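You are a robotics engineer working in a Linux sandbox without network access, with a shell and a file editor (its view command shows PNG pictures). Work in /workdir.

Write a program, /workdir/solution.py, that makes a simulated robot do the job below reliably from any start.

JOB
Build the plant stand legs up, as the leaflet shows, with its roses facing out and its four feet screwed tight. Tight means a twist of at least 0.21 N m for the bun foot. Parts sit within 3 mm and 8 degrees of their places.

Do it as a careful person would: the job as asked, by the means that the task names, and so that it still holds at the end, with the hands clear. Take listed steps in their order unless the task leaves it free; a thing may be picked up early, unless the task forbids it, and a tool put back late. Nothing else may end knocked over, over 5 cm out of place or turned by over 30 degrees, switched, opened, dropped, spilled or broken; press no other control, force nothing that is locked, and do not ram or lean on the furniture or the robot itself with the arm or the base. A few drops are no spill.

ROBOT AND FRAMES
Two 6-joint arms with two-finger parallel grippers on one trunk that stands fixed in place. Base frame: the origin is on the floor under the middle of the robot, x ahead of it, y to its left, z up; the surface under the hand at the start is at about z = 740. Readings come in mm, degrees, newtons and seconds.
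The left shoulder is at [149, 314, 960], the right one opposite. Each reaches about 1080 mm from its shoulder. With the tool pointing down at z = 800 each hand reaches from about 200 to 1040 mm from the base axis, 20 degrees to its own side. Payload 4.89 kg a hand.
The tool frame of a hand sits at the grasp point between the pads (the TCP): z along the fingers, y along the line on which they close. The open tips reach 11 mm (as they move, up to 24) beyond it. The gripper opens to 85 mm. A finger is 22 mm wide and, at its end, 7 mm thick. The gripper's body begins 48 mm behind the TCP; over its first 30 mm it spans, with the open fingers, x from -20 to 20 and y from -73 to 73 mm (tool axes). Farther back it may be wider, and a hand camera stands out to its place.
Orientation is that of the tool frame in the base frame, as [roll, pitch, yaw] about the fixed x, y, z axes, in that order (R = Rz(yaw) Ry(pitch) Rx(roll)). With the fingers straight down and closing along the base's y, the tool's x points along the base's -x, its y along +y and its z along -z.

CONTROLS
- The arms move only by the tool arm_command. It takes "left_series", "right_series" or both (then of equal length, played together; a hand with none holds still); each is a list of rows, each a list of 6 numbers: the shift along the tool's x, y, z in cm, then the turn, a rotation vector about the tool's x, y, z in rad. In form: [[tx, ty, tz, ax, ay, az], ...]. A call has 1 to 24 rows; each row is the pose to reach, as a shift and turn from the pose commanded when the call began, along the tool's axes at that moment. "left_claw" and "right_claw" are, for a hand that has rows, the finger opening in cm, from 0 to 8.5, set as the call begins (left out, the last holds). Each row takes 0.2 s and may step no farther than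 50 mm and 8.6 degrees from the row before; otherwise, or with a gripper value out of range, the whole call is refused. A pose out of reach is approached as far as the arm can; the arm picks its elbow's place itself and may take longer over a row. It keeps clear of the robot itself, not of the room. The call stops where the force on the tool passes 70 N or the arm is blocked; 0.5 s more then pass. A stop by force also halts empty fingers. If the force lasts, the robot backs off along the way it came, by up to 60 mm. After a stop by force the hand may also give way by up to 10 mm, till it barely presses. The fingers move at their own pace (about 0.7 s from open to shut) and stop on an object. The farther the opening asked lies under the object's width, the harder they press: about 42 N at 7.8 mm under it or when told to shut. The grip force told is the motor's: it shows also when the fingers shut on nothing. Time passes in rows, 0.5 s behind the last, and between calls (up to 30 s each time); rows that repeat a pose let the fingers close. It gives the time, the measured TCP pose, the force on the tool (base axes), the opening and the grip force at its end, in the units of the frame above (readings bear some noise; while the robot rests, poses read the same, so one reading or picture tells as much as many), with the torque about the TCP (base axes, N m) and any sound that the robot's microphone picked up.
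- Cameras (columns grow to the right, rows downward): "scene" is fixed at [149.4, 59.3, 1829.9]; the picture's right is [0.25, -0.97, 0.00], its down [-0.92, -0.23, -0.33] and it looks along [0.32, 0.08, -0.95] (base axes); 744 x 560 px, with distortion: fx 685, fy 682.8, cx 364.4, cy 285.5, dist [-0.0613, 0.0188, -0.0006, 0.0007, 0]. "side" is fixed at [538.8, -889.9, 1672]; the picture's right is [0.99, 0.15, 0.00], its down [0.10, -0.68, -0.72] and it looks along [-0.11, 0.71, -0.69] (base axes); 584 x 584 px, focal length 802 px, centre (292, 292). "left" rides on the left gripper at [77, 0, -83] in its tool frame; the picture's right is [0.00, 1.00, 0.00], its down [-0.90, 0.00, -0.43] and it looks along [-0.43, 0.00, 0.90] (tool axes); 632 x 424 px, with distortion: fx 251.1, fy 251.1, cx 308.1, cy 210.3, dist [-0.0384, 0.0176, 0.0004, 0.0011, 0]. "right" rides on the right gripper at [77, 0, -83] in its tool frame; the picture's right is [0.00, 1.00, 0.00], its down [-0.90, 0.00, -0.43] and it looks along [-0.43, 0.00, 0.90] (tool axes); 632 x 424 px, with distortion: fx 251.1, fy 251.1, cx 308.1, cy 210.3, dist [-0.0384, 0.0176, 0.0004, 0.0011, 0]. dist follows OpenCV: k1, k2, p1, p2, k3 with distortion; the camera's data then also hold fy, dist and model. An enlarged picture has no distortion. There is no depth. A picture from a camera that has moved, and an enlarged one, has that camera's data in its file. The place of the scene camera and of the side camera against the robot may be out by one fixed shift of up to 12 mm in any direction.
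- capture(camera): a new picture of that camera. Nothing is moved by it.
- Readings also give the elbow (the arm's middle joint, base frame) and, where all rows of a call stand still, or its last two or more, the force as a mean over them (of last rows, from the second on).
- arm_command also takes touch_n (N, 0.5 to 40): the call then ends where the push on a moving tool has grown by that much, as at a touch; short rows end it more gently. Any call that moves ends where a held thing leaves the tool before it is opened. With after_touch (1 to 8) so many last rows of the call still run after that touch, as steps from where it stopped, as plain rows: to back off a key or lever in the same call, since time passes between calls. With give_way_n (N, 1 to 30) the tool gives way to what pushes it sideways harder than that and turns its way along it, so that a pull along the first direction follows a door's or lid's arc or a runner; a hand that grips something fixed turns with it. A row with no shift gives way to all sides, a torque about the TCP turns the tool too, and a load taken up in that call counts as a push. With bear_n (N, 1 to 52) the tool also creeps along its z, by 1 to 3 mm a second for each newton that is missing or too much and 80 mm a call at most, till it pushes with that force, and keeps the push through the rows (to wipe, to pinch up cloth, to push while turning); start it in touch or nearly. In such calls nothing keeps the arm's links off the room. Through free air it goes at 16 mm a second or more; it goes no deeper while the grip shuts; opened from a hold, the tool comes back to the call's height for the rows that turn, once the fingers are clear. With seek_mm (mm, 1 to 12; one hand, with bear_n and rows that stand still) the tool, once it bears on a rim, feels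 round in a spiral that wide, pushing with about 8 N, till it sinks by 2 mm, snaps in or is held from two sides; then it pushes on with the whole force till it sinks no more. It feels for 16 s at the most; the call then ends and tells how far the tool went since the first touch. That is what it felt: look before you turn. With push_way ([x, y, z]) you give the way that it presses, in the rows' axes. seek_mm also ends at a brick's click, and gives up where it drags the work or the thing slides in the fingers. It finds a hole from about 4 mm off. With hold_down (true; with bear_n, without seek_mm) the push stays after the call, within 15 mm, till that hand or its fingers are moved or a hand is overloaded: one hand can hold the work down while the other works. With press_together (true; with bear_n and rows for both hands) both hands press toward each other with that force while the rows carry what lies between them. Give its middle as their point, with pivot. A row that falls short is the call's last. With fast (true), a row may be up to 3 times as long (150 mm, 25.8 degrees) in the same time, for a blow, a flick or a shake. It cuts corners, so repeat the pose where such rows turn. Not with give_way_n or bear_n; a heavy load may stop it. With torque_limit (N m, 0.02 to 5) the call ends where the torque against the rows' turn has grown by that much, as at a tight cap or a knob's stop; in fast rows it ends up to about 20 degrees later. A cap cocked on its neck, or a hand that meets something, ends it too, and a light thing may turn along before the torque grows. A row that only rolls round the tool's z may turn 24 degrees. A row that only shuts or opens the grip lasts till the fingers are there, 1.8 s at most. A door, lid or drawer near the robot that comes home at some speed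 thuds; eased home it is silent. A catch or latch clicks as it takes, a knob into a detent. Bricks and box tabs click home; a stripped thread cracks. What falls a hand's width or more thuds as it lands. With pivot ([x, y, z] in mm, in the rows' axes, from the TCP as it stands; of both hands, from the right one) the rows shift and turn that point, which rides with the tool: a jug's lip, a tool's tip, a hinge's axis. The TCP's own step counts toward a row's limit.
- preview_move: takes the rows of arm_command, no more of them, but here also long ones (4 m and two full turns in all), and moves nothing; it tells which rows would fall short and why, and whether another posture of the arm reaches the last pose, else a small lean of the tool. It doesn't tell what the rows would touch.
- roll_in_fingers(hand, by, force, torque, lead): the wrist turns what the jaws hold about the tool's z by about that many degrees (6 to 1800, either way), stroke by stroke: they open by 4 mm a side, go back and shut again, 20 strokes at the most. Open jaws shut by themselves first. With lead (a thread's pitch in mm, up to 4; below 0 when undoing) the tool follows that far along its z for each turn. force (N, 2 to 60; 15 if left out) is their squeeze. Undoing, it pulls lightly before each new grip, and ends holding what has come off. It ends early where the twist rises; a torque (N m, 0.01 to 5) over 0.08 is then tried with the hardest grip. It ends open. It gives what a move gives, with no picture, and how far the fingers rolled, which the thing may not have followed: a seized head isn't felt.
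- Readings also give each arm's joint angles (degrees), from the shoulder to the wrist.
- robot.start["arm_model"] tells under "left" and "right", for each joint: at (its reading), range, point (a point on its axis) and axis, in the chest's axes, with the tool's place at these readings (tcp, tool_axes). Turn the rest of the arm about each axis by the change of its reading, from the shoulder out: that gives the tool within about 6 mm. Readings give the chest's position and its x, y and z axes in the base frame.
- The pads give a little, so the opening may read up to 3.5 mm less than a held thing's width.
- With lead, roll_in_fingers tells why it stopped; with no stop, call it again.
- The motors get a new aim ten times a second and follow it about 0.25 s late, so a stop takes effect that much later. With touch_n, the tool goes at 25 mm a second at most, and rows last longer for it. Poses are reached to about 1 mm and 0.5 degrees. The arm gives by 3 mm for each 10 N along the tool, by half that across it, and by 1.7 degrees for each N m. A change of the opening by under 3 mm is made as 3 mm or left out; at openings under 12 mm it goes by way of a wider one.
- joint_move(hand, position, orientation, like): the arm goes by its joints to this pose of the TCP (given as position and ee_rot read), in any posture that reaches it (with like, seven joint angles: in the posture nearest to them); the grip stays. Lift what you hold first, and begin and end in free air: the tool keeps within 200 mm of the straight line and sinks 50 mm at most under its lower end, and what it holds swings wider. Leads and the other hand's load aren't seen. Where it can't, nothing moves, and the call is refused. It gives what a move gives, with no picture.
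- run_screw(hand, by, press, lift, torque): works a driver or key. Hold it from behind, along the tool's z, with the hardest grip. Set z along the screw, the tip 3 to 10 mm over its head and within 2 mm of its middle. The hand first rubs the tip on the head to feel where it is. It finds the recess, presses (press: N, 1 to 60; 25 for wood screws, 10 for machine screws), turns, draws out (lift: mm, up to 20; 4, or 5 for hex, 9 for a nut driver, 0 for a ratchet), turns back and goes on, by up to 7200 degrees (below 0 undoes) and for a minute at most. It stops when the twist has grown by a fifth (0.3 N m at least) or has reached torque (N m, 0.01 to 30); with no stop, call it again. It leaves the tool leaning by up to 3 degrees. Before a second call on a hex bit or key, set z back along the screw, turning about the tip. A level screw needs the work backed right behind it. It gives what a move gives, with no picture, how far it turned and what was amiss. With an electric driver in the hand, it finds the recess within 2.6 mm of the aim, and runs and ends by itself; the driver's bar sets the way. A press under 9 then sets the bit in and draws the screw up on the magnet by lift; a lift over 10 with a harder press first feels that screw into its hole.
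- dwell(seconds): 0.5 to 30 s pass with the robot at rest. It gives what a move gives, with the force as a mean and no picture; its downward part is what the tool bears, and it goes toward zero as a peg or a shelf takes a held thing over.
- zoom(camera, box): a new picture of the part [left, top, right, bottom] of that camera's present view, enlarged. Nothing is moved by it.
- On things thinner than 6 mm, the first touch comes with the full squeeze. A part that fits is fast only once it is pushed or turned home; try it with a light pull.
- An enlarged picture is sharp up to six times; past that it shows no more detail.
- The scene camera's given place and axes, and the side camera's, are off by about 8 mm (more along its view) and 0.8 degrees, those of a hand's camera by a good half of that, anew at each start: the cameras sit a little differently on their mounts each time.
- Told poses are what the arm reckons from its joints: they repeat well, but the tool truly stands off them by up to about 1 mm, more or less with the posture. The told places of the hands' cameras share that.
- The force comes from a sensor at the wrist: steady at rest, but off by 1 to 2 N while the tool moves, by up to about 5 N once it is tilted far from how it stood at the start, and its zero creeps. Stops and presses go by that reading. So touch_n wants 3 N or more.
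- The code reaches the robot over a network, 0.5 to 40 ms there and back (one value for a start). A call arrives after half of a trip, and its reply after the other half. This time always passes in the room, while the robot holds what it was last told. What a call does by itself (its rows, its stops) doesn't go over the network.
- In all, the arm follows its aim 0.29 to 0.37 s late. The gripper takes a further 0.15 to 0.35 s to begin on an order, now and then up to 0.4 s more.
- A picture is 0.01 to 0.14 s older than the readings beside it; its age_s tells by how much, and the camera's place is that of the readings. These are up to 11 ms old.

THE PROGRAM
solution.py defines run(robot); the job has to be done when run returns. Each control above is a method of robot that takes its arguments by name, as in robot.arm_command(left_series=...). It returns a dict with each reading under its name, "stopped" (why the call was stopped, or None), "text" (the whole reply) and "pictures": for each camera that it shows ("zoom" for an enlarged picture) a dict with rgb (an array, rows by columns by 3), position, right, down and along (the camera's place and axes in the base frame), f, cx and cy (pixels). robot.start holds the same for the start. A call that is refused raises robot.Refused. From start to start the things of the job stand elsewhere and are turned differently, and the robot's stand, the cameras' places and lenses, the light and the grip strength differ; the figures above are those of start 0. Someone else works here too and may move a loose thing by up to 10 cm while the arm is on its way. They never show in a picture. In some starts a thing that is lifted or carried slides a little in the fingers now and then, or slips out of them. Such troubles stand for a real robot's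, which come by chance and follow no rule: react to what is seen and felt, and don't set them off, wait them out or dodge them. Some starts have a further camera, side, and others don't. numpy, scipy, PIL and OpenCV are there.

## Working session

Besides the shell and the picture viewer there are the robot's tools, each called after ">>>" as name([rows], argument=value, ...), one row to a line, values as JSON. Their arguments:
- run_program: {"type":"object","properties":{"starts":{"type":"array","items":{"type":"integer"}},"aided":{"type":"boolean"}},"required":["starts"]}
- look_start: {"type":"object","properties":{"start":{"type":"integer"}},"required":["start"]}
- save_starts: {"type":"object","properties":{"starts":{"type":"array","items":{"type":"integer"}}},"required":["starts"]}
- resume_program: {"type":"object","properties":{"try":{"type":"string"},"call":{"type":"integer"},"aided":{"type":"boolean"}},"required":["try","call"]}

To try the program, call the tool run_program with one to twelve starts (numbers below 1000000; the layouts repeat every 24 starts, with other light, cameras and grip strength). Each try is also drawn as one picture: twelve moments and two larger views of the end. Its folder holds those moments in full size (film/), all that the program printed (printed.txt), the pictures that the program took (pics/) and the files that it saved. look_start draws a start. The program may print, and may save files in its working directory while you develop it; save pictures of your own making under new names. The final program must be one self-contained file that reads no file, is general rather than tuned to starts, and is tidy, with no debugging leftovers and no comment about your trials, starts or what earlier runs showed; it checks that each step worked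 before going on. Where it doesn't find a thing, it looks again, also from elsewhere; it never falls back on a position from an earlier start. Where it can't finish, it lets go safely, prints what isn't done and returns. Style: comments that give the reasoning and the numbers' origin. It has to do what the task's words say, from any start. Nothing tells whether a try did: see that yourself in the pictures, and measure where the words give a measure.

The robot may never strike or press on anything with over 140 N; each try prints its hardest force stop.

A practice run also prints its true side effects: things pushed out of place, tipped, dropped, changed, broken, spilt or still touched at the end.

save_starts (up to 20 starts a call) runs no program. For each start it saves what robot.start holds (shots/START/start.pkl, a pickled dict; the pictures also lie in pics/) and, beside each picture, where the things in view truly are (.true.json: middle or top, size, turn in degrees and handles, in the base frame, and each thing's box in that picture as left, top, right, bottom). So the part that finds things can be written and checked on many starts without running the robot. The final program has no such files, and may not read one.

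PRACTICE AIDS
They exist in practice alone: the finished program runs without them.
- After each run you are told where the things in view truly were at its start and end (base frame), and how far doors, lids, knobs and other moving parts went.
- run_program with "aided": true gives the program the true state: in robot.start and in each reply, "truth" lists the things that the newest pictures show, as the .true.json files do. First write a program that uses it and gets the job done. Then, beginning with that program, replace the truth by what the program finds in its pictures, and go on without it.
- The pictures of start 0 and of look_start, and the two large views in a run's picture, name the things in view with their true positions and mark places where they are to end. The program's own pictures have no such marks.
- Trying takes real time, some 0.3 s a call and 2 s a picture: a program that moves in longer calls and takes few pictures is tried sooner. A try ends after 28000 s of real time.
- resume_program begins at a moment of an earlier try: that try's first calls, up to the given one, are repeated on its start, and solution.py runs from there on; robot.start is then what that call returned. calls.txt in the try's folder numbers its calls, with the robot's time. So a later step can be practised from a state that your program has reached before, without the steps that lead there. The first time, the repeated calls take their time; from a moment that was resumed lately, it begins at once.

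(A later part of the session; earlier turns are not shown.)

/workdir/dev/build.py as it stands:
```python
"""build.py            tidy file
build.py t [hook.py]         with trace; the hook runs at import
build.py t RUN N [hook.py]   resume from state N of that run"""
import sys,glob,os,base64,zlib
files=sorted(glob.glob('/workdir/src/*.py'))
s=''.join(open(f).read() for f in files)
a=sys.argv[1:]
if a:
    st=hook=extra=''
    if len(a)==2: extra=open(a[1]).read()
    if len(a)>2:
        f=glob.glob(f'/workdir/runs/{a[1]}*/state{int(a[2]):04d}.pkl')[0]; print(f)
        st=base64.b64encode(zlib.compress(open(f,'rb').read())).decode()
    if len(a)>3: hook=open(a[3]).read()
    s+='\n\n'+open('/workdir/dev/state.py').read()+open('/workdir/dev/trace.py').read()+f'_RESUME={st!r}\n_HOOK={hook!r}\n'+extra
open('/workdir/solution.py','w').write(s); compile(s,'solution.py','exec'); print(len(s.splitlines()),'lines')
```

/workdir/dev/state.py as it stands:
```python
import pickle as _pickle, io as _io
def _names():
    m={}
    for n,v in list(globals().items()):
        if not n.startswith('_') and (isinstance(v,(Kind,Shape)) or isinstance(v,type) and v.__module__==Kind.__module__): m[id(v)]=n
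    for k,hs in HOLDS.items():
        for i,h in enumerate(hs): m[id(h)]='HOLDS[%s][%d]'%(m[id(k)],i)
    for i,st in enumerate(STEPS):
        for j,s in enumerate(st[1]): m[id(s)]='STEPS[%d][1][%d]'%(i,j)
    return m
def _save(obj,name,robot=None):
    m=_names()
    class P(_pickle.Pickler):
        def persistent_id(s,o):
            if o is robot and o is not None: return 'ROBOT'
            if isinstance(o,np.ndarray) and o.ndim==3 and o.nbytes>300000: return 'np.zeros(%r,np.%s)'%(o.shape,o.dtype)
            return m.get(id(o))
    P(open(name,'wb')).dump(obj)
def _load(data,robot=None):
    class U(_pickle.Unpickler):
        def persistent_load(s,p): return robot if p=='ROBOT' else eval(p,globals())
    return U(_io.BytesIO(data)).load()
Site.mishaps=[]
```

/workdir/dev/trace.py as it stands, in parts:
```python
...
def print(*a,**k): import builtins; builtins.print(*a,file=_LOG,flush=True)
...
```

```bash
cd /workdir && cat src/80_crew.py src/70_site.py
```

```text
# ---------------------------------------------------------------- getting about and looking

def other_hand(hand):
    return HANDS[hand == "left"]


class Crew:
    """Moves the two arms round the site and keeps the picture of it up to date."""

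    def __init__(self, robot):
        self.rig = Rig(robot)
        self.site = Site(find_bench(self.rig.lenses["scene"]), self.rig.loads)
        eye, arms = self.rig.lenses["scene"].eye, self.rig.arms
        self.rests = {hand: rest_poses(arms[hand], arms[other_hand(hand)], self.site.bench, eye) for hand in HANDS}
        self.parked = {hand: False for hand in HANDS}

    def _room(self, hand, other_arm):
        return Room(self.rig.arms[hand], self.site.solids(), other_arm)

    def _skin(self, hand, opening):
        skin = hand_skin(round(max(opening or 0, self.rig.opening(hand)) / 4) * 4)
        if hand in self.site.loads:
            # Leave room for the part to slide down in the fingers on the way.
            load = self.site.loads[hand]
            points = apply(load.seated, load.part.kind.skin)
            skin = np.vstack([skin, points, points - 15 * self.rig.pose(hand)[2, :3]])
        return skin

    def look(self, camera, T=None, bounds=None, border=8.0):
        """A new picture: the whole view, or enlarged round a box at pose T."""
        return self.rig.look(camera, None if T is None else apply(T, corners(bounds + [[-border], [border]])))

    def park(self, hand, keep_off=NO_ARM):
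        """Take an arm to its best resting pose, of those that leave most room to these balls."""
        room, skin = self._room(hand, self.rig.balls(other_hand(hand))), self._skin(hand, None)
        free = [(T, q) for T, q in self.rests[hand] if room.gaps(q[None], skin).min() >= 8]
        free.sort(key=lambda rest: -min(ball_gap(room.arm.place(rest[1])[1][:, 6::2], keep_off)[0] // 25, 4))
        for thorough, (T, q) in itertools.chain(((False, rest) for rest in free[:16]), ((True, rest) for rest in free[:2])):
            way = room.route(self.rig.joints(hand), q, skin, thorough)
            if way:
                if apart(T, self.rig.pose(hand))[0] > 5:
                    self.rig.follow(hand, way, T)
                self.parked[hand] = True
                return
        raise Trouble(f"the {hand} arm finds no way to a resting pose")

    def travel(self, hand, goal, opening=None, below=0.0):
        """Take a hand to a pose; the other arm makes way, also for a descent by `below` from there."""
        def gap_to(balls):
            return ball_gap(rig.balls(other)[None], balls.reshape(-1, 4))[0]

        rig, other, arm, skin = self.rig, other_hand(hand), self.rig.arms[hand], self._skin(hand, opening)
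        if not self.parked[other]:
            self.park(other)
        q, lowest = arm.solve(goal), arm.solve(raised(goal, -below))
        way = q is not None and self._room(hand, NO_ARM).route(rig.joints(hand), q, skin)
        if way:
            marks = way + [q if lowest is None else lowest]
            swept = arm.place(np.vstack([np.linspace(a, b, 7) for a, b in zip(marks, marks[1:])]), skin)[1][:, 6:]
            if gap_to(swept) < 50:
                self.park(other, swept[:, ::2].reshape(-1, 4))
            if gap_to(swept) < 30:
                way = gap_to(swept[-7:]) > 20 and self._room(hand, rig.balls(other)).route(rig.joints(hand), q, skin)
        if not way:
            raise Trouble(f"the {hand} arm finds no way")
        self.parked[hand] = False
        rig.follow(hand, way, goal, opening)

    def viewpoints(self, hand, point, distances, leans):
        """Tool poses, free and in reach, from which the hand's camera looks at a point."""
        room, skin = self._room(hand, NO_ARM), hand_skin(85)
        poses = []
        for distance, lean, side in itertools.product(distances, leans, range(0, 360, 30)):
            T = hand_pose((0, 0, 0), side, lean)
            T = shift(*point - apply(T @ self.rig.seats[hand], [0, 0, distance])) @ T
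            q = room.arm.solve(T)
            if q is not None and abs(q[5]) < 130 and room.gaps(q[None], skin).min() > 15:
                poses.append(T)
        return poses

    def views_round(self, hand, poses, count, T, bounds):
        """Pictures of a box at pose T, from some of these tool poses that differ as much as possible."""
        chosen = sorted(poses, key=lambda U: apart(U, self.rig.pose(hand))[1])[:1]
        while len(chosen) < min(count, len(poses)):
            chosen.append(max(poses, key=lambda U: min(apart(U, V)[1] + apart(U, V)[0] / 20 for V in chosen)))
        for tool in sorted(chosen, key=lambda U: self.rig.arms[hand].solve(U)[5]):
            self.travel(hand, tool, 85)
            yield self.look(hand, T, bounds, 35)

    def _views_of_stand(self, hand):
        middle = self.site.stand.pose[:3, 3] + [0, 0, 60]
        poses = self.viewpoints(hand, middle, (330,), (-15, 0, 20))
        if len(poses) < 6:
            poses += self.viewpoints(hand, middle, (330, 420, 520), (10, 30))
        return self.views_round(hand, poses, 4, self.site.stand.pose, STAND.bounds)

    def calibrate(self):
        """Find the top, and with it how the three cameras truly sit."""
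        rig, site = self.rig, self.site
        for hand in HANDS[::-1]:
            self.park(hand)
        whole = rig.look("scene")
        site.bench = find_bench(whole)
        site.clutter = [(UNKNOWN, site.bench, 10.0)]
        site.things = [find_top(whole, site.bench)]
        if site.stand.support < TOP.least:
            raise Trouble("the stand's top is not to be seen")
        views = [self.look("scene", site.stand.pose, STAND.bounds, 20)]
        views += [view for hand in HANDS for view in self._views_of_stand(hand)]
        height = TABLE_HEIGHT
        # The second round starts from the first one's mounts, and so takes in views that were fitted amiss.
        for reaches, least in (((32, 10, 4), 0.7), ((6,), 0.55)):
            seen = {}
            for view in views:
                T, view.slack = site.stand.pose, np.eye(4)
                for reach in reaches:
                    T, support = fit([view], STAND, T, spreads([15, 15, 8 if view is views[0] else 4], [0.5, 0.5, 1.5]), reach)
                if support > least:
                    seen[view] = T
            by_hand = [T for view, T in seen.items() if view.camera in HANDS]
            if len(by_hand) < 2:
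                raise Trouble("the hands' cameras don't find the stand's top")
            # Start from one common pose of the top; what a view disagrees by goes over into its camera's mount.
            things = [[STAND, shift(*np.mean(by_hand, 0)[:2, 3], height) @ turn("z", heading(by_hand[0][:3, 0]))]]
            for view, T in seen.items():
                view.slack = inverse(view.pose) @ things[0][1] @ inverse(T) @ view.pose
            doubts = {view.camera: spreads([4 if view.camera in HANDS else 12] * 3, [0.6] * 3) for view in seen}
            height = adjust_mounts(list(seen), things, rig.mounts, doubts, height)
            site.stand.pose = things[0][1]
        bench = raised(find_bench(whole), height - TABLE_HEIGHT)
        site.bench = fit([whole], BENCH, bench, lying_freedom(3, 0.3), 4, frame=bench @ shift(300, -400))[0]
        site.doubt = 0.0

    def find_stand_again(self, view):
        """Follow the stand if it has been moved."""
        site = self.site
        before = site.stand.pose
        for start in (lambda: before, lambda: find_top(view, site.bench).pose):
            T = start()
            yaw = heading(before[:3, 0])
            site.move_stand(shift(*T[:2, 3], before[2, 3]) @ turn("z", yaw + wrap(heading(T[:3, 0]) - yaw, 90)))
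            T, support = fit([view], STAND, site.stand.pose, lying_freedom(5, 3), 8, site.screens(site.stand))
            if support > TOP.least:
                site.move_stand(T)
                return
        site.move_stand(before)

    def survey(self, tumbled):
        """Look over the bench from above, and with the hands' cameras where something is still missing."""
        site = self.site
        for hand in HANDS:
            self.park(hand)
        view = self.rig.mosaic(np.vstack([kit_area(site.bench), kit_area(site.bench, z=100)]))
        self.find_stand_again(view)
        top = site.take_in(view, tumbled)
        site.seen, site.clutter = top.seen, find_clutter(top)
        if site.wanted():
            # A missing part may stand anywhere, so keep over the height of a leg, and higher over the stand.
            site.clutter += [(Shape(hidden=[box(0, BENCH_DEPTH, -KIT_WIDTH, 0, 0, LEG_HEIGHT + 10)]), site.bench, 5.0),
                             (Shape(hidden=[box(-110, 110, -110, 110, 0, ROD_TIP + 35)]), site.stand.pose, 5.0)]
            try:
                self.search(top)
            finally:
                for part in site.loose(*PARTS):
                    top.blank(part)
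                site.clutter = find_clutter(top)
        if not site.wanted():
            site.lost_at.clear()

    def inspect(self, point, count):
        """Views of a place on the bench from several sides, laid flat, till no part is missing any more."""
        site = self.site
        options = {hand: self.viewpoints(hand, point + 30 * UP, (330, 420), (0, 18) if count > 1 else (-15, 0)) for hand in HANDS}
        hand = max(HANDS, key=lambda h: len(options[h]) - 4 * self.parked[h])
        tops = []
        for view in self.views_round(hand, options[hand], count, shift(*point), box(-130, 130, -130, 130, 0, 60)):
            tops.append(site.take_in(view, True))
            site.seen |= tops[-1].seen
            if not site.wanted():
                break
        return tops

    def search(self, overhead):
        """Look for missing parts with the hands' cameras: near where they were lost, then all over, hidden places first."""
        site = self.site
        cells = grid(np.array([120.0, 300.0, 480.0]), np.arange(-880.0, 0, 190)).reshape(-1, 3)
        unseen = cv2.blur(np.float32(~site.seen), (130, 130))[tuple(np.int32((cells[:, :2] - TopView.ORIGIN) / TopView.CELL).T)]
        unvisited = list(apply(site.bench, cells[np.argsort(-np.round(unseen, 1), kind="stable")]))
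        suspects, checked = [], []
        for start in site.lost_at[::-1]:
            near = [p for p in overhead.suspects(site.wanted()) + [site.stand.pose[:3, 3]] if norm((p - start)[:2]) < 350]
            suspects += sorted(near, key=lambda p: norm(p - start)) + [np.r_[start[:2], site.bench[2, 3]]]
        while site.wanted() and (suspects or unvisited):
            if not suspects:
                suspects = [p for top in self.inspect(unvisited.pop(0), 1) for p in top.suspects(site.wanted())]
                continue
            point = suspects.pop(0)
            if len(checked) < 8 and all(norm(point - p) > 60 for p in checked):
                checked.append(point)
                tops = self.inspect(point, 4)
                if len(tops) > 1:
                    site.take_in_askew([overhead] + tops, point)


# ---------------------------------------------------------------- what is known of the work place

class Load:
    """A part in a hand: its pose in the tool's frame, the hold it was taken with, and the pose it rested in."""

    def __init__(self, part, hold, seated):
        self.part, self.hold, self.origin = part, hold, part.pose
        self.seated = self.taken = seated

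    def tool_for(self, pose):
        return pose @ inverse(self.seated)

    def slip(self):
        """How far the part has slid and tipped since it was gripped."""
        return apart(inverse(self.taken) @ PADS, inverse(self.seated) @ PADS)


class Site:
    """The bench and the things on it, as last seen."""

    def __init__(self, bench, loads):
        self.bench, self.loads, self.things = bench, loads, []
        self.clutter = [(UNKNOWN, bench, 10.0)]
        # Until the scene camera is calibrated, its shift and turn can put the walls this far off.
        self.doubt = 30.0
        # The cells of the bench that the pictures of the last survey showed.
        self.seen = None
        # Things that were not there when a hand came for them.
        self.refuted = []
        # Where the parts that are missing were last known to be.
        self.lost_at = []
        # The (hand, hold, seat) of each try in which a part didn't go on.
        self.mishaps = []

    @property
    def stand(self):
        return self.of(TOP)[0]

    def of(self, kind):
        return [t for t in self.things if t.kind is kind]

    def loose(self, *kinds):
        return [t for t in self.things if t.kind in kinds and t.seat is None and t not in self.carried()]

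    def carried(self):
        return [load.part for load in self.loads.values()]

    def built_in(self):
        return [t for t in self.things if t.seat is not None]

    def missing(self):
        return {kind: kind.count - len(self.of(kind)) for kind in (PEGS, RACKS) + PARTS}

    def wanted(self):
        return [kind for kind in PARTS if self.missing()[kind]]

    def astray(self):
        """Loose parts that lie on the stand, or lean on something."""
        return [t for t in self.loose(*PARTS) if t.askew or self.on_stand(t.middle)]

    def refute(self, part):
        """Have a part looked for anew, and believe in it at this place only if it shows clearly."""
        part.lost = True
        self.refuted.append(part)

    def forget_lost(self):
        self.lost_at += [t.middle for t in self.things if t.lost]
        self.things = [t for t in self.things if not t.lost]

    def solids(self, *without):
        """Everything that the arms keep clear of, each with a margin for how well its place is known."""
        solids = [(BENCH, self.bench, 1.0), (WALLS, self.bench, 1.0 + self.doubt), (BEYOND, self.bench, 5.0), (TRUNK, LEVEL, 10.0)]
        for thing in self.things:
            if thing not in without and thing not in self.carried():
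                solids.append(thing.solid(1.5 if thing.kind is TOP or thing.seat is not None else 2.5))
        return solids + self.clutter

    def neighbours(self, part):
        return tuple(sorted((t for t in self.loose(*PARTS) if t is not part), key=lambda t: norm(t.middle - part.middle)))

    def on_stand(self, point):
        return np.abs(apply(inverse(self.stand.pose), point)[:2]).max() < 100

    def lift_needed(self, part, pose):
        """How far a part has to rise straight up: off a rod, off its peg or out of its rack."""
        rods = apply(self.stand.pose, [(x, y, z) for x, y, _ in RODS for z in np.arange(BOARD, ROD_TIP + 1, 4)])
        if part.shape.distance(apply(inverse(pose), rods)).min() < 1:
            return rods[:, 2].max() + 20 - apply(pose, part.shape.hull)[:, 2].min()
        return {LEGS: 24, APRONS: 12}.get(part.kind, 0)

    def screens(self, thing):
        return screens(self.things, thing.middle, thing)

    def move_stand(self, T):
        self.stand.pose = T
        for part in self.built_in():
            part.pose = T @ part.place

    def stands_still(self, view, thing):
        """Whether a view shows a thing where it was last seen; None where it shows too little of it."""
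        others = self.screens(thing)
        points = apply(thing.pose, thing.shape.hull)
        if view.pixel(thing.middle) > 1.5 or np.mean(view.clear(points) & in_sight(view.eye, points, others)) < 0.6:
            return None
        return fit([view], thing.shape, thing.pose, spreads([2, 2, 1], [0.3, 0.3, 2]), 3, others)[1] > 0.8 * thing.kind.least

    def take_in(self, view, tumbled):
        """Forget the things that have left their places, and find the missing ones; gives the view laid flat."""
        top = TopView(view, self.bench)
        if not self.of(SHEET):
            self.things.append(find_leaflet(top))
        for thing in self.loose(PEGS, RACKS, *PARTS):
            if self.stands_still(view, thing) is False:
                self.things.remove(thing)
        for thing in self.things:
            if thing not in self.carried():
                top.blank(thing)
        find_things(top, (PEGS, RACKS), self.things, self.missing())
        find_things(top, PARTS, self.things, self.missing(), tumbled, self.refuted)
        return top

    def take_in_askew(self, tops, centre):
        """Find the missing parts that several views of one place show, however they lie."""
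        for kind in self.wanted():
            thing = find_askew(tops, kind, centre, self.things)
            if thing:
                thing.askew = True
                self.things.append(thing)
                for top in tops:
                    top.blank(thing)

    def free_spots(self, part):
        """Frames on the bare bench with the room round them, the roomiest near the stand first."""
        cells = grid(np.arange(40, BENCH_DEPTH - 40, 15.0), np.arange(-KIT_WIDTH + 40, -40, 15.0)).reshape(-1, 3)
        index = np.int32((cells[:, :2] - TopView.ORIGIN) / TopView.CELL)
        cells = cells[self.seen[index[:, 0], index[:, 1]]]
        points = apply(self.bench, cells) + [0, 0, 4]
        # What rolls off the front edge is lost for good, so that edge counts as nearer than it is.
        room = np.minimum.reduce([0.6 * cells[:, 0]] + [shape.distance(apply(inverse(T), points))
                                                        for shape, T, _ in self.solids(part) if shape is not BENCH])
        merit = np.minimum(room, part.shape.radius + 55) - 0.06 * norm(points - self.stand.pose[:3, 3])
        spots = []
        for k in np.argsort(-merit):
            if room[k] > 32 and all(norm(points[k, :2] - T[:2, 3]) > 50 for T in spots):
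                spots.append(self.bench @ shift(*cells[k]))
        return spots

    def has_room(self, part, T):
        """Whether a part at this pose is well on the bench and clear of everything else."""
        points = apply(T, part.kind.skin)
        return apply(inverse(self.bench), points)[:, 0].min() > 15 and all(
            shape.distance(apply(inverse(U), points)).min() > 14 for shape, U, _ in self.solids(part) if shape is not BENCH)
```

```bash
cd /workdir && cp -r src bak/src_037 && python3 dev/build.py && wc solution.py && python3 -c "import solution" && head -20 solution.py && grep -nE "truth|open\(|pickle|TRACE|/workdir" solution.py | head
```

```text
2838 lines
  2838  20014 152956 solution.py
"""Builds the plant stand legs up, in the leaflet's order.

The scene camera finds the bench and the loose parts; a hand camera then fits each part's edges
just before it is gripped, again in the fingers, and together with the stand just before it goes on.
Lengths are in mm, angles in degrees, forces in N. Poses are 4 x 4 matrices in the base frame.
"""
import copy
import functools
import itertools

import cv2
import numpy as np
from scipy.optimize import differential_evolution
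from scipy.spatial.transform import Rotation

cv2.setNumThreads(1)


# ---------------------------------------------------------------- poses
```

>>> run_program(starts=[71,72,73,74,75,76,77,78,79,80,81,82])

```text
start 71: the program ran to its end; ended at 1622 s after 795 calls; force stops 0; side effects: none; picture: runs/038_start71/film.png
truly, at the start (base frame, mm): stand top middle [617.0, 386.0, 828.0], turned -88.0 degrees; corner block middle [497.0, 627.0, 760.0], turned 56.0 degrees; rose apron middle [501.0, 180.0, 766.0], turned -91.0 degrees; turned leg middle [461.0, 522.0, 787.0], turned 76.0 degrees; corner block middle [530.0, 733.0, 760.0], turned -56.0 degrees; rose apron middle [428.0, 197.0, 760.0], turned 69.0 degrees; turned leg middle [756.0, 342.0, 787.0], turned -116.0 degrees; corner block middle [470.0, 692.0, 760.0], turned -116.0 degrees; rose apron middle [813.0, 48.0, 760.0], turned 116.0 degrees; turned leg middle [585.0, 657.0, 787.0], turned -78.0 degrees; corner block middle [473.0, 365.0, 760.0], turned -148.0 degrees; rose apron middle [711.0, 177.0, 766.0], turned -91.0 degrees; turned leg middle [722.0, 737.0, 754.0], turned -172.0 degrees; cross rail middle [631.0, 72.0, 746.0], turned -1.0 degrees; cross rail middle [644.0, -14.0, 746.0], turned -7.0 degrees; bun foot middle [864.0, 621.0, 753.0], turned 21.0 degrees
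truly, at the end (base frame, mm): stand top middle [613.0, 385.0, 828.0], turned -91.0 degrees; corner block middle [542.0, 459.0, 776.0], turned -90.0 degrees; rose apron middle [539.0, 387.0, 776.0], turned -90.0 degrees; turned leg middle [540.0, 314.0, 843.0], turned 52.0 degrees; corner block middle [540.0, 314.0, 776.0], turned -2.0 degrees; rose apron middle [612.0, 312.0, 776.0], turned -1.0 degrees; turned leg middle [541.0, 458.0, 843.0], turned -99.0 degrees; corner block middle [684.0, 313.0, 776.0], turned 90.0 degrees; rose apron middle [615.0, 459.0, 776.0], turned 179.0 degrees; turned leg middle [683.0, 313.0, 843.0], turned -111.0 degrees; corner block middle [686.0, 457.0, 776.0], turned -180.0 degrees; rose apron middle [687.0, 384.0, 776.0], turned 89.0 degrees; turned leg middle [685.0, 456.0, 843.0], turned 38.0 degrees; cross rail middle [613.0, 385.0, 897.0], turned 44.0 degrees; cross rail middle [613.0, 385.0, 897.0], turned -46.0 degrees; bun foot middle [686.0, 456.0, 916.0], turned -21.0 degrees
the apron has slipped out of the fingers
the apron has slid in the fingers
The stand is built and its feet are tight.

start 72: the program ran to its end; ended at 1701 s after 815 calls; force stops 0; side effects: none; picture: runs/038_start72/film.png
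truly, at the start (base frame, mm): stand top middle [419.0, 171.0, 828.0], turned 179.0 degrees; corner block middle [246.0, 26.0, 760.0], turned 122.0 degrees; rose apron middle [249.0, 155.0, 760.0], turned 134.0 degrees; turned leg middle [266.0, 370.0, 787.0], turned -106.0 degrees; corner block middle [322.0, 337.0, 760.0], turned 6.0 degrees; rose apron middle [375.0, -10.0, 766.0], turned -90.0 degrees; turned leg middle [465.0, 321.0, 796.0], turned 174.0 degrees; corner block middle [468.0, 532.0, 760.0], turned -56.0 degrees; rose apron middle [445.0, -10.0, 766.0], turned -90.0 degrees; turned leg middle [380.0, 487.0, 787.0], turned -72.0 degrees; corner block middle [265.0, 512.0, 760.0], turned -80.0 degrees; rose apron middle [511.0, -271.0, 760.0], turned 161.0 degrees; turned leg middle [592.0, 550.0, 787.0], turned -171.0 degrees; cross rail middle [504.0, -123.0, 746.0], turned 173.0 degrees; cross rail middle [398.0, -185.0, 746.0], turned -6.0 degrees; bun foot middle [314.0, 427.0, 753.0], turned -82.0 degrees
truly, at the end (base frame, mm): stand top middle [418.0, 167.0, 828.0], turned -179.0 degrees; corner block middle [492.0, 95.0, 776.0], turned 90.0 degrees; rose apron middle [417.0, 241.0, 776.0], turned 180.0 degrees; turned leg middle [490.0, 239.0, 843.0], turned -118.0 degrees; corner block middle [347.0, 94.0, 776.0], turned 0.0 degrees; rose apron middle [345.0, 167.0, 776.0], turned -89.0 degrees; turned leg middle [491.0, 96.0, 843.0], turned 166.0 degrees; corner block middle [345.0, 239.0, 776.0], turned -90.0 degrees; rose apron middle [418.0, 93.0, 776.0], turned 0.0 degrees; turned leg middle [347.0, 94.0, 843.0], turned -88.0 degrees; corner block middle [490.0, 239.0, 776.0], turned -179.0 degrees; rose apron middle [493.0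, 166.0, 776.0], turned 90.0 degrees; turned leg middle [346.0, 238.0, 843.0], turned -93.0 degrees; cross rail middle [419.0, 167.0, 897.0], turned 135.0 degrees; cross rail middle [419.0, 167.0, 897.0], turned 46.0 degrees; bun foot middle [347.0, 94.0, 916.0], turned -134.0 degrees
the corner block is no longer where it was
the stand is no longer where it was
The stand is built and its feet are tight.

start 73: the program ran to its end; ended at 1452 s after 685 calls; force stops 0; side effects: none; picture: runs/038_start73/film.png
truly, at the start (base frame, mm): stand top middle [729.0, -416.0, 828.0], turned -134.0 degrees; corner block middle [727.0, -199.0, 760.0], turned -128.0 degrees; rose apron middle [427.0, -511.0, 760.0], turned -129.0 degrees; turned leg middle [992.0, -200.0, 787.0], turned -36.0 degrees; corner block middle [551.0, -377.0, 760.0], turned -175.0 degrees; rose apron middle [581.0, -537.0, 766.0], turned -134.0 degrees; turned leg middle [1037.0, -166.0, 787.0], turned -10.0 degrees; corner block middle [646.0, -287.0, 760.0], turned 10.0 degrees; rose apron middle [405.0, -707.0, 760.0], turned -132.0 degrees; turned leg middle [894.0, -309.0, 796.0], turned 156.0 degrees; corner block middle [821.0, -523.0, 760.0], turned 53.0 degrees; rose apron middle [683.0, -634.0, 766.0], turned -134.0 degrees; turned leg middle [679.0, -230.0, 787.0], turned 105.0 degrees; cross rail middle [597.0, -705.0, 746.0], turned -43.0 degrees; cross rail middle [485.0, -663.0, 746.0], turned -45.0 degrees; bun foot middle [823.0, -144.0, 753.0], turned -114.0 degrees
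truly, at the end (base frame, mm): stand top middle [730.0, -411.0, 828.0], turned -135.0 degrees; corner block middle [831.0, -410.0, 776.0], turned 133.0 degrees; rose apron middle [781.0, -461.0, 776.0], turned 45.0 degrees; turned leg middle [832.0, -410.0, 843.0], turned -45.0 degrees; corner block middle [730.0, -512.0, 776.0], turned 47.0 degrees; rose apron middle [781.0, -358.0, 776.0], turned 135.0 degrees; turned leg middle [628.0, -410.0, 843.0], turned -35.0 degrees; corner block middle [627.0, -411.0, 776.0], turned -45.0 degrees; rose apron middle [678.0, -463.0, 776.0], turned -45.0 degrees; turned leg middle [729.0, -512.0, 843.0], turned 138.0 degrees; corner block middle [729.0, -308.0, 776.0], turned -135.0 degrees; rose apron middle [676.0, -358.0, 776.0], turned -135.0 degrees; turned leg middle [730.0, -309.0, 843.0], turned 99.0 degrees; cross rail middle [730.0, -411.0, 897.0], turned 0.0 degrees; cross rail middle [730.0, -410.0, 897.0], turned -90.0 degrees; bun foot middle [831.0, -410.0, 916.0], turned -153.0 degrees
The stand is built and its feet are tight.

start 74: the program ran to its end; ended at 1456 s after 704 calls; force stops 0; side effects: none; picture: runs/038_start74/film.png
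truly, at the start (base frame, mm): 
truly, at the end (base frame, mm): stand top middle [703.0, -449.0, 828.0], turned -132.0 degrees; corner block middle [805.0, -444.0, 776.0], turned 138.0 degrees; rose apron middle [757.0, -499.0, 776.0], turned 48.0 degrees; turned leg middle [708.0, -551.0, 843.0], turned -57.0 degrees; corner block middle [708.0, -551.0, 776.0], turned 48.0 degrees; rose apron middle [654.0, -504.0, 776.0], turned -42.0 degrees; turned leg middle [698.0, -347.0, 843.0], turned 48.0 degrees; corner block middle [601.0, -454.0, 776.0], turned -43.0 degrees; rose apron middle [753.0, -394.0, 776.0], turned 138.0 degrees; turned leg middle [805.0, -443.0, 843.0], turned -99.0 degrees; corner block middle [698.0, -347.0, 776.0], turned -128.0 degrees; rose apron middle [648.0, -399.0, 776.0], turned -133.0 degrees; turned leg middle [601.0, -455.0, 843.0], turned -18.0 degrees; cross rail middle [703.0, -449.0, 897.0], turned 3.0 degrees; cross rail middle [703.0, -450.0, 897.0], turned 93.0 degrees; bun foot middle [601.0, -454.0, 916.0], turned 83.0 degrees
The stand is built and its feet are tight.

start 75: the program ran to its end; ended at 1374 s after 673 calls; force stops 0; side effects: none; picture: runs/038_start75/film.png
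truly, at the start (base frame, mm): stand top middle [743.0, -497.0, 828.0], turned -136.0 degrees; corner block middle [856.0, -196.0, 760.0], turned 1.0 degrees; rose apron middle [557.0, -745.0, 760.0], turned 131.0 degrees; turned leg middle [1057.0, -426.0, 787.0], turned -177.0 degrees; corner block middle [727.0, -219.0, 760.0], turned 47.0 degrees; rose apron middle [499.0, -506.0, 760.0], turned -127.0 degrees; turned leg middle [1045.0, -273.0, 787.0], turned -93.0 degrees; corner block middle [767.0, -327.0, 760.0], turned 130.0 degrees; rose apron middle [619.0, -671.0, 766.0], turned -128.0 degrees; turned leg middle [624.0, -373.0, 787.0], turned 43.0 degrees; corner block middle [917.0, -232.0, 760.0], turned -131.0 degrees; rose apron middle [675.0, -713.0, 766.0], turned -128.0 degrees; turned leg middle [952.0, -268.0, 787.0], turned 145.0 degrees; cross rail middle [398.0, -796.0, 746.0], turned 128.0 degrees; cross rail middle [465.0, -731.0, 746.0], turned -43.0 degrees; bun foot middle [825.0, -125.0, 753.0], turned -104.0 degrees
truly, at the end (base frame, mm): stand top middle [745.0, -486.0, 828.0], turned -141.0 degrees; corner block middle [755.0, -385.0, 776.0], turned -139.0 degrees; rose apron middle [803.0, -441.0, 776.0], turned 129.0 degrees; turned leg middle [644.0, -475.0, 843.0], turned 165.0 degrees; corner block middle [644.0, -476.0, 776.0], turned -51.0 degrees; rose apron middle [687.0, -533.0, 776.0], turned -51.0 degrees; turned leg middle [734.0, -587.0, 843.0], turned -116.0 degrees; corner block middle [735.0, -588.0, 776.0], turned 44.0 degrees; rose apron middle [792.0, -543.0, 776.0], turned 38.0 degrees; turned leg middle [757.0, -385.0, 843.0], turned 32.0 degrees; corner block middle [847.0, -497.0, 776.0], turned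 130.0 degrees; rose apron middle [698.0, -429.0, 776.0], turned -141.0 degrees; turned leg middle [847.0, -497.0, 843.0], turned 127.0 degrees; cross rail middle [745.0, -486.0, 897.0], turned 174.0 degrees; cross rail middle [745.0, -486.0, 897.0], turned 84.0 degrees; bun foot middle [756.0, -385.0, 916.0], turned -167.0 degrees
The stand is built and its feet are tight.

start 76: the program ran to its end; ended at 1605 s after 803 calls; force stops 0; side effects: none; picture: runs/038_start76/film.png
truly, at the start (base frame, mm): stand top middle [758.0, 234.0, 828.0], turned 1.0 degrees; corner block middle [552.0, 432.0, 760.0], turned 92.0 degrees; rose apron middle [578.0, 242.0, 760.0], turned 153.0 degrees; turned leg middle [932.0, 459.0, 754.0], turned 97.0 degrees; corner block middle [558.0, 484.0, 760.0], turned -164.0 degrees; rose apron middle [762.0, -219.0, 760.0], turned -146.0 degrees; turned leg middle [613.0, 393.0, 787.0], turned 115.0 degrees; corner block middle [636.0, 449.0, 760.0], turned 179.0 degrees; rose apron middle [757.0, -41.0, 760.0], turned 180.0 degrees; turned leg middle [704.0, 433.0, 787.0], turned 66.0 degrees; corner block middle [604.0, 319.0, 760.0], turned 130.0 degrees; rose apron middle [777.0, 52.0, 766.0], turned -94.0 degrees; turned leg middle [633.0, 589.0, 787.0], turned -118.0 degrees; cross rail middle [626.0, -83.0, 746.0], turned -3.0 degrees; cross rail middle [709.0, -138.0, 746.0], turned -4.0 degrees; bun foot middle [670.0, 528.0, 753.0], turned 74.0 degrees
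truly, at the end (base frame, mm): stand top middle [751.0, 234.0, 828.0], turned -2.0 degrees; corner block middle [676.0, 165.0, 776.0], turned -3.0 degrees; rose apron middle [755.0, 307.0, 776.0], turned 178.0 degrees; turned leg middle [825.0, 304.0, 843.0], turned -8.0 degrees; corner block middle [826.0, 303.0, 776.0], turned 178.0 degrees; rose apron middle [677.0, 237.0, 776.0], turned -93.0 degrees; turned leg middle [681.0, 310.0, 843.0], turned 106.0 degrees; corner block middle [820.0, 159.0, 776.0], turned 88.0 degrees; rose apron middle [824.0, 232.0, 776.0], turned 88.0 degrees; turned leg middle [820.0, 159.0, 843.0], turned 47.0 degrees; corner block middle [683.0, 309.0, 776.0], turned -92.0 degrees; rose apron middle [747.0, 161.0, 776.0], turned -2.0 degrees; turned leg middle [677.0, 165.0, 843.0], turned 167.0 degrees; cross rail middle [751.0, 235.0, 897.0], turned -47.0 degrees; cross rail middle [751.0, 234.0, 897.0], turned 43.0 degrees; bun foot middle [820.0, 160.0, 916.0], turned -16.0 degrees
the fingers shut to 14 mm on the corner block
The stand is built and its feet are tight.

start 77: the program ran to its end; ended at 1504 s after 734 calls; force stops 0; side effects: none; picture: runs/038_start77/film.png
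truly, at the start (base frame, mm): stand top middle [702.0, 240.0, 828.0], turned -88.0 degrees; corner block middle [503.0, 253.0, 760.0], turned -82.0 degrees; rose apron middle [491.0, 37.0, 760.0], turned 80.0 degrees; turned leg middle [705.0, 379.0, 787.0], turned -171.0 degrees; corner block middle [624.0, 451.0, 760.0], turned 17.0 degrees; rose apron middle [640.0, 60.0, 766.0], turned -100.0 degrees; turned leg middle [517.0, 475.0, 787.0], turned -51.0 degrees; corner block middle [562.0, 390.0, 760.0], turned 32.0 degrees; rose apron middle [708.0, 47.0, 766.0], turned -100.0 degrees; turned leg middle [714.0, 475.0, 796.0], turned 165.0 degrees; corner block middle [505.0, 323.0, 760.0], turned -73.0 degrees; rose apron middle [777.0, 35.0, 766.0], turned -100.0 degrees; turned leg middle [881.0, 521.0, 787.0], turned -90.0 degrees; cross rail middle [727.0, -68.0, 746.0], turned 4.0 degrees; cross rail middle [729.0, -153.0, 746.0], turned -9.0 degrees; bun foot middle [744.0, 595.0, 753.0], turned 155.0 degrees
truly, at the end (base frame, mm): stand top middle [702.0, 241.0, 828.0], turned -91.0 degrees; corner block middle [775.0, 312.0, 776.0], turned 179.0 degrees; rose apron middle [702.0, 314.0, 776.0], turned 179.0 degrees; turned leg middle [773.0, 168.0, 843.0], turned 171.0 degrees; corner block middle [773.0, 167.0, 776.0], turned 91.0 degrees; rose apron middle [699.0, 166.0, 776.0], turned -1.0 degrees; turned leg middle [629.0, 169.0, 843.0], turned -88.0 degrees; corner block middle [628.0, 170.0, 776.0], turned -1.0 degrees; rose apron middle [776.0, 239.0, 776.0], turned 89.0 degrees; turned leg middle [775.0, 312.0, 843.0], turned 153.0 degrees; corner block middle [630.0, 314.0, 776.0], turned -92.0 degrees; rose apron middle [627.0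, 243.0, 776.0], turned -91.0 degrees; turned leg middle [631.0, 313.0, 843.0], turned -12.0 degrees; cross rail middle [702.0, 241.0, 897.0], turned -46.0 degrees; cross rail middle [702.0, 241.0, 897.0], turned 45.0 degrees; bun foot middle [773.0, 168.0, 916.0], turned 170.0 degrees
The stand is built and its feet are tight.

start 78: the program ran to its end; ended at 1626 s after 775 calls; force stops 0; side effects: none; picture: runs/038_start78/film.png
truly, at the start (base frame, mm): stand top middle [727.0, 359.0, 828.0], turned -87.0 degrees; corner block middle [684.0, 586.0, 760.0], turned -163.0 degrees; rose apron middle [547.0, 264.0, 760.0], turned 63.0 degrees; turned leg middle [846.0, 508.0, 796.0], turned -142.0 degrees; corner block middle [542.0, 547.0, 760.0], turned 175.0 degrees; rose apron middle [693.0, 131.0, 766.0], turned -88.0 degrees; turned leg middle [768.0, 675.0, 754.0], turned 171.0 degrees; corner block middle [568.0, 380.0, 760.0], turned 34.0 degrees; rose apron middle [763.0, 134.0, 766.0], turned -88.0 degrees; turned leg middle [703.0, 710.0, 787.0], turned -40.0 degrees; corner block middle [963.0, 615.0, 760.0], turned -67.0 degrees; rose apron middle [833.0, 137.0, 766.0], turned -88.0 degrees; turned leg middle [598.0, 541.0, 787.0], turned 48.0 degrees; cross rail middle [743.0, 22.0, 746.0], turned -5.0 degrees; cross rail middle [721.0, -75.0, 746.0], turned 20.0 degrees; bun foot middle [868.0, 690.0, 753.0], turned -119.0 degrees
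truly, at the end (base frame, mm): stand top middle [720.0, 363.0, 828.0], turned -92.0 degrees; corner block middle [650.0, 438.0, 776.0], turned -93.0 degrees; rose apron middle [718.0, 289.0, 776.0], turned -2.0 degrees; turned leg middle [794.0, 432.0, 843.0], turned -155.0 degrees; corner block middle [645.0, 293.0, 776.0], turned -2.0 degrees; rose apron middle [794.0, 360.0, 776.0], turned 88.0 degrees; turned leg middle [650.0, 437.0, 843.0], turned 157.0 degrees; corner block middle [790.0, 288.0, 776.0], turned 88.0 degrees; rose apron middle [646.0, 366.0, 776.0], turned -92.0 degrees; turned leg middle [789.0, 288.0, 843.0], turned -132.0 degrees; corner block middle [794.0, 433.0, 776.0], turned 178.0 degrees; rose apron middle [722.0, 437.0, 776.0], turned 178.0 degrees; turned leg middle [645.0, 294.0, 843.0], turned 66.0 degrees; cross rail middle [720.0, 363.0, 897.0], turned 43.0 degrees; cross rail middle [719.0, 363.0, 897.0], turned -47.0 degrees; bun foot middle [645.0, 293.0, 917.0], turned 27.0 degrees
the bun foot sits too badly in the fingers
The stand is built and its feet are tight.

start 79: the program ran to its end; ended at 1629 s after 759 calls; force stops 0; side effects: none; picture: runs/038_start79/film.png
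truly, at the start (base frame, mm): stand top middle [743.0, -389.0, 828.0], turned -56.0 degrees; corner block middle [868.0, -36.0, 760.0], turned 58.0 degrees; rose apron middle [478.0, -409.0, 766.0], turned -133.0 degrees; turned leg middle [689.0, -114.0, 787.0], turned 20.0 degrees; corner block middle [634.0, -168.0, 760.0], turned 40.0 degrees; rose apron middle [471.0, -340.0, 760.0], turned -131.0 degrees; turned leg middle [916.0, -120.0, 787.0], turned 28.0 degrees; corner block middle [859.0, -187.0, 760.0], turned 83.0 degrees; rose apron middle [581.0, -504.0, 766.0], turned -133.0 degrees; turned leg middle [1107.0, -293.0, 787.0], turned 63.0 degrees; corner block middle [704.0, -180.0, 760.0], turned -61.0 degrees; rose apron middle [596.0, -301.0, 760.0], turned -123.0 degrees; turned leg middle [1043.0, -234.0, 787.0], turned 136.0 degrees; cross rail middle [484.0, -551.0, 746.0], turned -45.0 degrees; cross rail middle [397.0, -617.0, 746.0], turned -16.0 degrees; bun foot middle [955.0, -187.0, 753.0], turned 27.0 degrees
truly, at the end (base frame, mm): stand top middle [743.0, -381.0, 828.0], turned -64.0 degrees; corner block middle [840.0, -414.0, 776.0], turned 116.0 degrees; rose apron middle [711.0, -316.0, 776.0], turned -154.0 degrees; turned leg middle [647.0, -348.0, 843.0], turned -11.0 degrees; corner block middle [776.0, -285.0, 776.0], turned -153.0 degrees; rose apron middle [776.0, -447.0, 776.0], turned 26.0 degrees; turned leg middle [840.0, -415.0, 843.0], turned 9.0 degrees; corner block middle [711.0, -478.0, 776.0], turned 27.0 degrees; rose apron middle [810.0, -348.0, 776.0], turned 116.0 degrees; turned leg middle [776.0, -285.0, 843.0], turned 50.0 degrees; corner block middle [647.0, -349.0, 776.0], turned -65.0 degrees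; rose apron middle [678.0, -414.0, 776.0], turned -63.0 degrees; turned leg middle [711.0, -478.0, 843.0], turned 136.0 degrees; cross rail middle [743.0, -381.0, 897.0], turned -19.0 degrees; cross rail middle [744.0, -381.0, 897.0], turned -109.0 degrees; bun foot middle [776.0, -285.0, 916.0], turned 59.0 degrees
the corner block is no longer where it was
The stand is built and its feet are tight.

start 80: the program ran to its end; ended at 1746 s after 829 calls; force stops 0; side effects: none; picture: runs/038_start80/film.png
truly, at the start (base frame, mm): stand top middle [692.0, 179.0, 828.0], turned 174.0 degrees; corner block middle [537.0, 276.0, 760.0], turned 137.0 degrees; rose apron middle [559.0, -55.0, 760.0], turned 91.0 degrees; turned leg middle [602.0, 421.0, 787.0], turned 16.0 degrees; corner block middle [864.0, 512.0, 760.0], turned 15.0 degrees; rose apron middle [675.0, -10.0, 766.0], turned -90.0 degrees; turned leg middle [676.0, 375.0, 787.0], turned -136.0 degrees; corner block middle [545.0, 147.0, 760.0], turned 7.0 degrees; rose apron middle [745.0, -10.0, 766.0], turned -90.0 degrees; turned leg middle [621.0, 531.0, 787.0], turned 116.0 degrees; corner block middle [656.0, 440.0, 760.0], turned -3.0 degrees; rose apron middle [923.0, -67.0, 760.0], turned 172.0 degrees; turned leg middle [919.0, 491.0, 787.0], turned -102.0 degrees; cross rail middle [738.0, -124.0, 746.0], turned -8.0 degrees; cross rail middle [783.0, -211.0, 746.0], turned 19.0 degrees; bun foot middle [567.0, 340.0, 753.0], turned -40.0 degrees
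truly, at the end (base frame, mm): stand top middle [692.0, 181.0, 828.0], turned 174.0 degrees; corner block middle [628.0, 261.0, 776.0], turned -99.0 degrees; rose apron middle [683.0, 108.0, 776.0], turned -7.0 degrees; turned leg middle [756.0, 101.0, 843.0], turned -9.0 degrees; corner block middle [756.0, 101.0, 776.0], turned 83.0 degrees; rose apron middle [618.0, 190.0, 776.0], turned -96.0 degrees; turned leg middle [629.0, 261.0, 843.0], turned -148.0 degrees; corner block middle [773.0, 244.0, 776.0], turned 177.0 degrees; rose apron middle [699.0, 254.0, 776.0], turned 173.0 degrees; turned leg middle [773.0, 244.0, 843.0], turned 25.0 degrees; corner block middle [613.0, 117.0, 776.0], turned -6.0 degrees; rose apron middle [767.0, 173.0, 776.0], turned 83.0 degrees; turned leg middle [613.0, 117.0, 843.0], turned 157.0 degrees; cross rail middle [692.0, 181.0, 897.0], turned -51.0 degrees; cross rail middle [692.0, 181.0, 897.0], turned 39.0 degrees; bun foot middle [756.0, 101.0, 916.0], turned -95.0 degrees
the corner block has not stayed where it was put
the apron has slid in the fingers
The stand is built and its feet are tight.

start 81: the program ran to its end; ended at 1707 s after 783 calls; force stops 0; side effects: none; picture: runs/038_start81/film.png
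truly, at the start (base frame, mm): stand top middle [749.0, -469.0, 828.0], turned -139.0 degrees; corner block middle [621.0, -380.0, 760.0], turned 90.0 degrees; rose apron middle [348.0, -702.0, 760.0], turned -21.0 degrees; turned leg middle [929.0, -230.0, 787.0], turned -173.0 degrees; corner block middle [972.0, -268.0, 760.0], turned 130.0 degrees; rose apron middle [407.0, -505.0, 760.0], turned -138.0 degrees; turned leg middle [818.0, -198.0, 787.0], turned 31.0 degrees; corner block middle [1127.0, -368.0, 760.0], turned 26.0 degrees; rose apron middle [584.0, -606.0, 766.0], turned -147.0 degrees; turned leg middle [863.0, -155.0, 787.0], turned 138.0 degrees; corner block middle [787.0, -301.0, 760.0], turned 179.0 degrees; rose apron middle [622.0, -665.0, 766.0], turned -147.0 degrees; turned leg middle [705.0, -268.0, 787.0], turned -164.0 degrees; cross rail middle [488.0, -676.0, 746.0], turned -43.0 degrees; cross rail middle [456.0, -725.0, 746.0], turned -44.0 degrees; bun foot middle [856.0, -255.0, 753.0], turned -143.0 degrees
truly, at the end (base frame, mm): stand top middle [748.0, -468.0, 828.0], turned -140.0 degrees; corner block middle [646.0, -459.0, 776.0], turned -48.0 degrees; rose apron middle [692.0, -515.0, 776.0], turned -50.0 degrees; turned leg middle [647.0, -459.0, 843.0], turned 170.0 degrees; corner block middle [850.0, -477.0, 776.0], turned 130.0 degrees; rose apron middle [796.0, -524.0, 776.0], turned 40.0 degrees; turned leg middle [850.0, -478.0, 843.0], turned 14.0 degrees; corner block middle [739.0, -570.0, 776.0], turned 39.0 degrees; rose apron middle [701.0, -411.0, 776.0], turned -140.0 degrees; turned leg middle [757.0, -367.0, 843.0], turned 127.0 degrees; corner block middle [757.0, -366.0, 776.0], turned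 -140.0 degrees; rose apron middle [806.0, -421.0, 776.0], turned 130.0 degrees; turned leg middle [739.0, -569.0, 843.0], turned 174.0 degrees; cross rail middle [748.0, -468.0, 897.0], turned -5.0 degrees; cross rail middle [748.0, -468.0, 897.0], turned -95.0 degrees; bun foot middle [647.0, -459.0, 916.0], turned -176.0 degrees
the bun foot is no longer where it was
The stand is built and its feet are tight.

start 82: the program ran to its end; ended at 1811 s after 845 calls; force stops 0; side effects: none; picture: runs/038_start82/film.png
truly, at the start (base frame, mm): stand top middle [704.0, -285.0, 828.0], turned 52.0 degrees; corner block middle [859.0, -52.0, 760.0], turned -131.0 degrees; rose apron middle [485.0, -372.0, 760.0], turned 38.0 degrees; turned leg middle [1063.0, -287.0, 787.0], turned -144.0 degrees; corner block middle [892.0, -358.0, 760.0], turned -2.0 degrees; rose apron middle [366.0, -591.0, 760.0], turned 108.0 degrees; turned leg middle [797.0, -80.0, 787.0], turned -58.0 degrees; corner block middle [975.0, -47.0, 760.0], turned 48.0 degrees; rose apron middle [646.0, -500.0, 766.0], turned -142.0 degrees; turned leg middle [922.0, -13.0, 787.0], turned 159.0 degrees; corner block middle [846.0, -204.0, 760.0], turned 155.0 degrees; rose apron middle [689.0, -555.0, 766.0], turned -142.0 degrees; turned leg middle [744.0, -105.0, 787.0], turned -11.0 degrees; cross rail middle [637.0, -673.0, 746.0], turned 139.0 degrees; cross rail middle [489.0, -611.0, 746.0], turned -48.0 degrees; bun foot middle [873.0, 46.0, 753.0], turned 12.0 degrees
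truly, at the end (base frame, mm): stand top middle [700.0, -282.0, 828.0], turned 51.0 degrees; corner block middle [598.0, -293.0, 776.0], turned -38.0 degrees; rose apron middle [653.0, -339.0, 776.0], turned -39.0 degrees; turned leg middle [711.0, -383.0, 843.0], turned -144.0 degrees; corner block middle [711.0, -383.0, 776.0], turned 54.0 degrees; rose apron middle [746.0, -225.0, 776.0], turned 141.0 degrees; turned leg middle [688.0, -180.0, 843.0], turned -69.0 degrees; corner block middle [689.0, -180.0, 776.0], turned -130.0 degrees; rose apron middle [641.0, -236.0, 776.0], turned -129.0 degrees; turned leg middle [599.0, -293.0, 843.0], turned 141.0 degrees; corner block middle [801.0, -271.0, 776.0], turned 141.0 degrees; rose apron middle [756.0, -328.0, 776.0], turned 51.0 degrees; turned leg middle [801.0, -270.0, 843.0], turned -29.0 degrees; cross rail middle [700.0, -282.0, 897.0], turned -174.0 degrees; cross rail middle [700.0, -282.0, 897.0], turned -84.0 degrees; bun foot middle [689.0, -181.0, 916.0], turned -26.0 degrees
the corner block has not stayed where it was put
the apron has slid in the fingers
The stand is built and its feet are tight.
```

```bash
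cd /workdir; ls runs/038_start71 runs/038_start71/film; python3 -c "
from PIL import Image
print(Image.open('runs/038_start71/film.png').size)"; grep -c roll_in runs/038_start*/calls.txt | tr '\n' ' '; grep roll_in runs/038_start71/calls.txt | cut -c1-200 | head -4
```

```text
runs/038_start71:
calls.txt
film
film.png
pics
printed.txt
solution.py

runs/038_start71/film:
00_0s.png
01_34s.png
02_116s.png
03_175s.png
04_252s.png
05_351s.png
06_440s.png
07_610s.png
08_844s.png
09_1106s.png
10_1366s.png
11_1622s.png
(1280, 1000)
runs/038_start71/calls.txt:8 runs/038_start72/calls.txt:8 runs/038_start73/calls.txt:8 runs/038_start74/calls.txt:8 runs/038_start75/calls.txt:8 runs/038_start76/calls.txt:8 runs/038_start77/calls.txt:8 runs/038_start78/calls.txt:8 runs/038_start79/calls.txt:8 runs/038_start80/calls.txt:8 runs/038_start81/calls.txt:8 runs/038_start82/calls.txt:8 659 1049.3 s roll_in_fingers
661 1097.4 s roll_in_fingers
694 1207.5 s roll_in_fingers
696 1255.8 s roll_in_fingers
```

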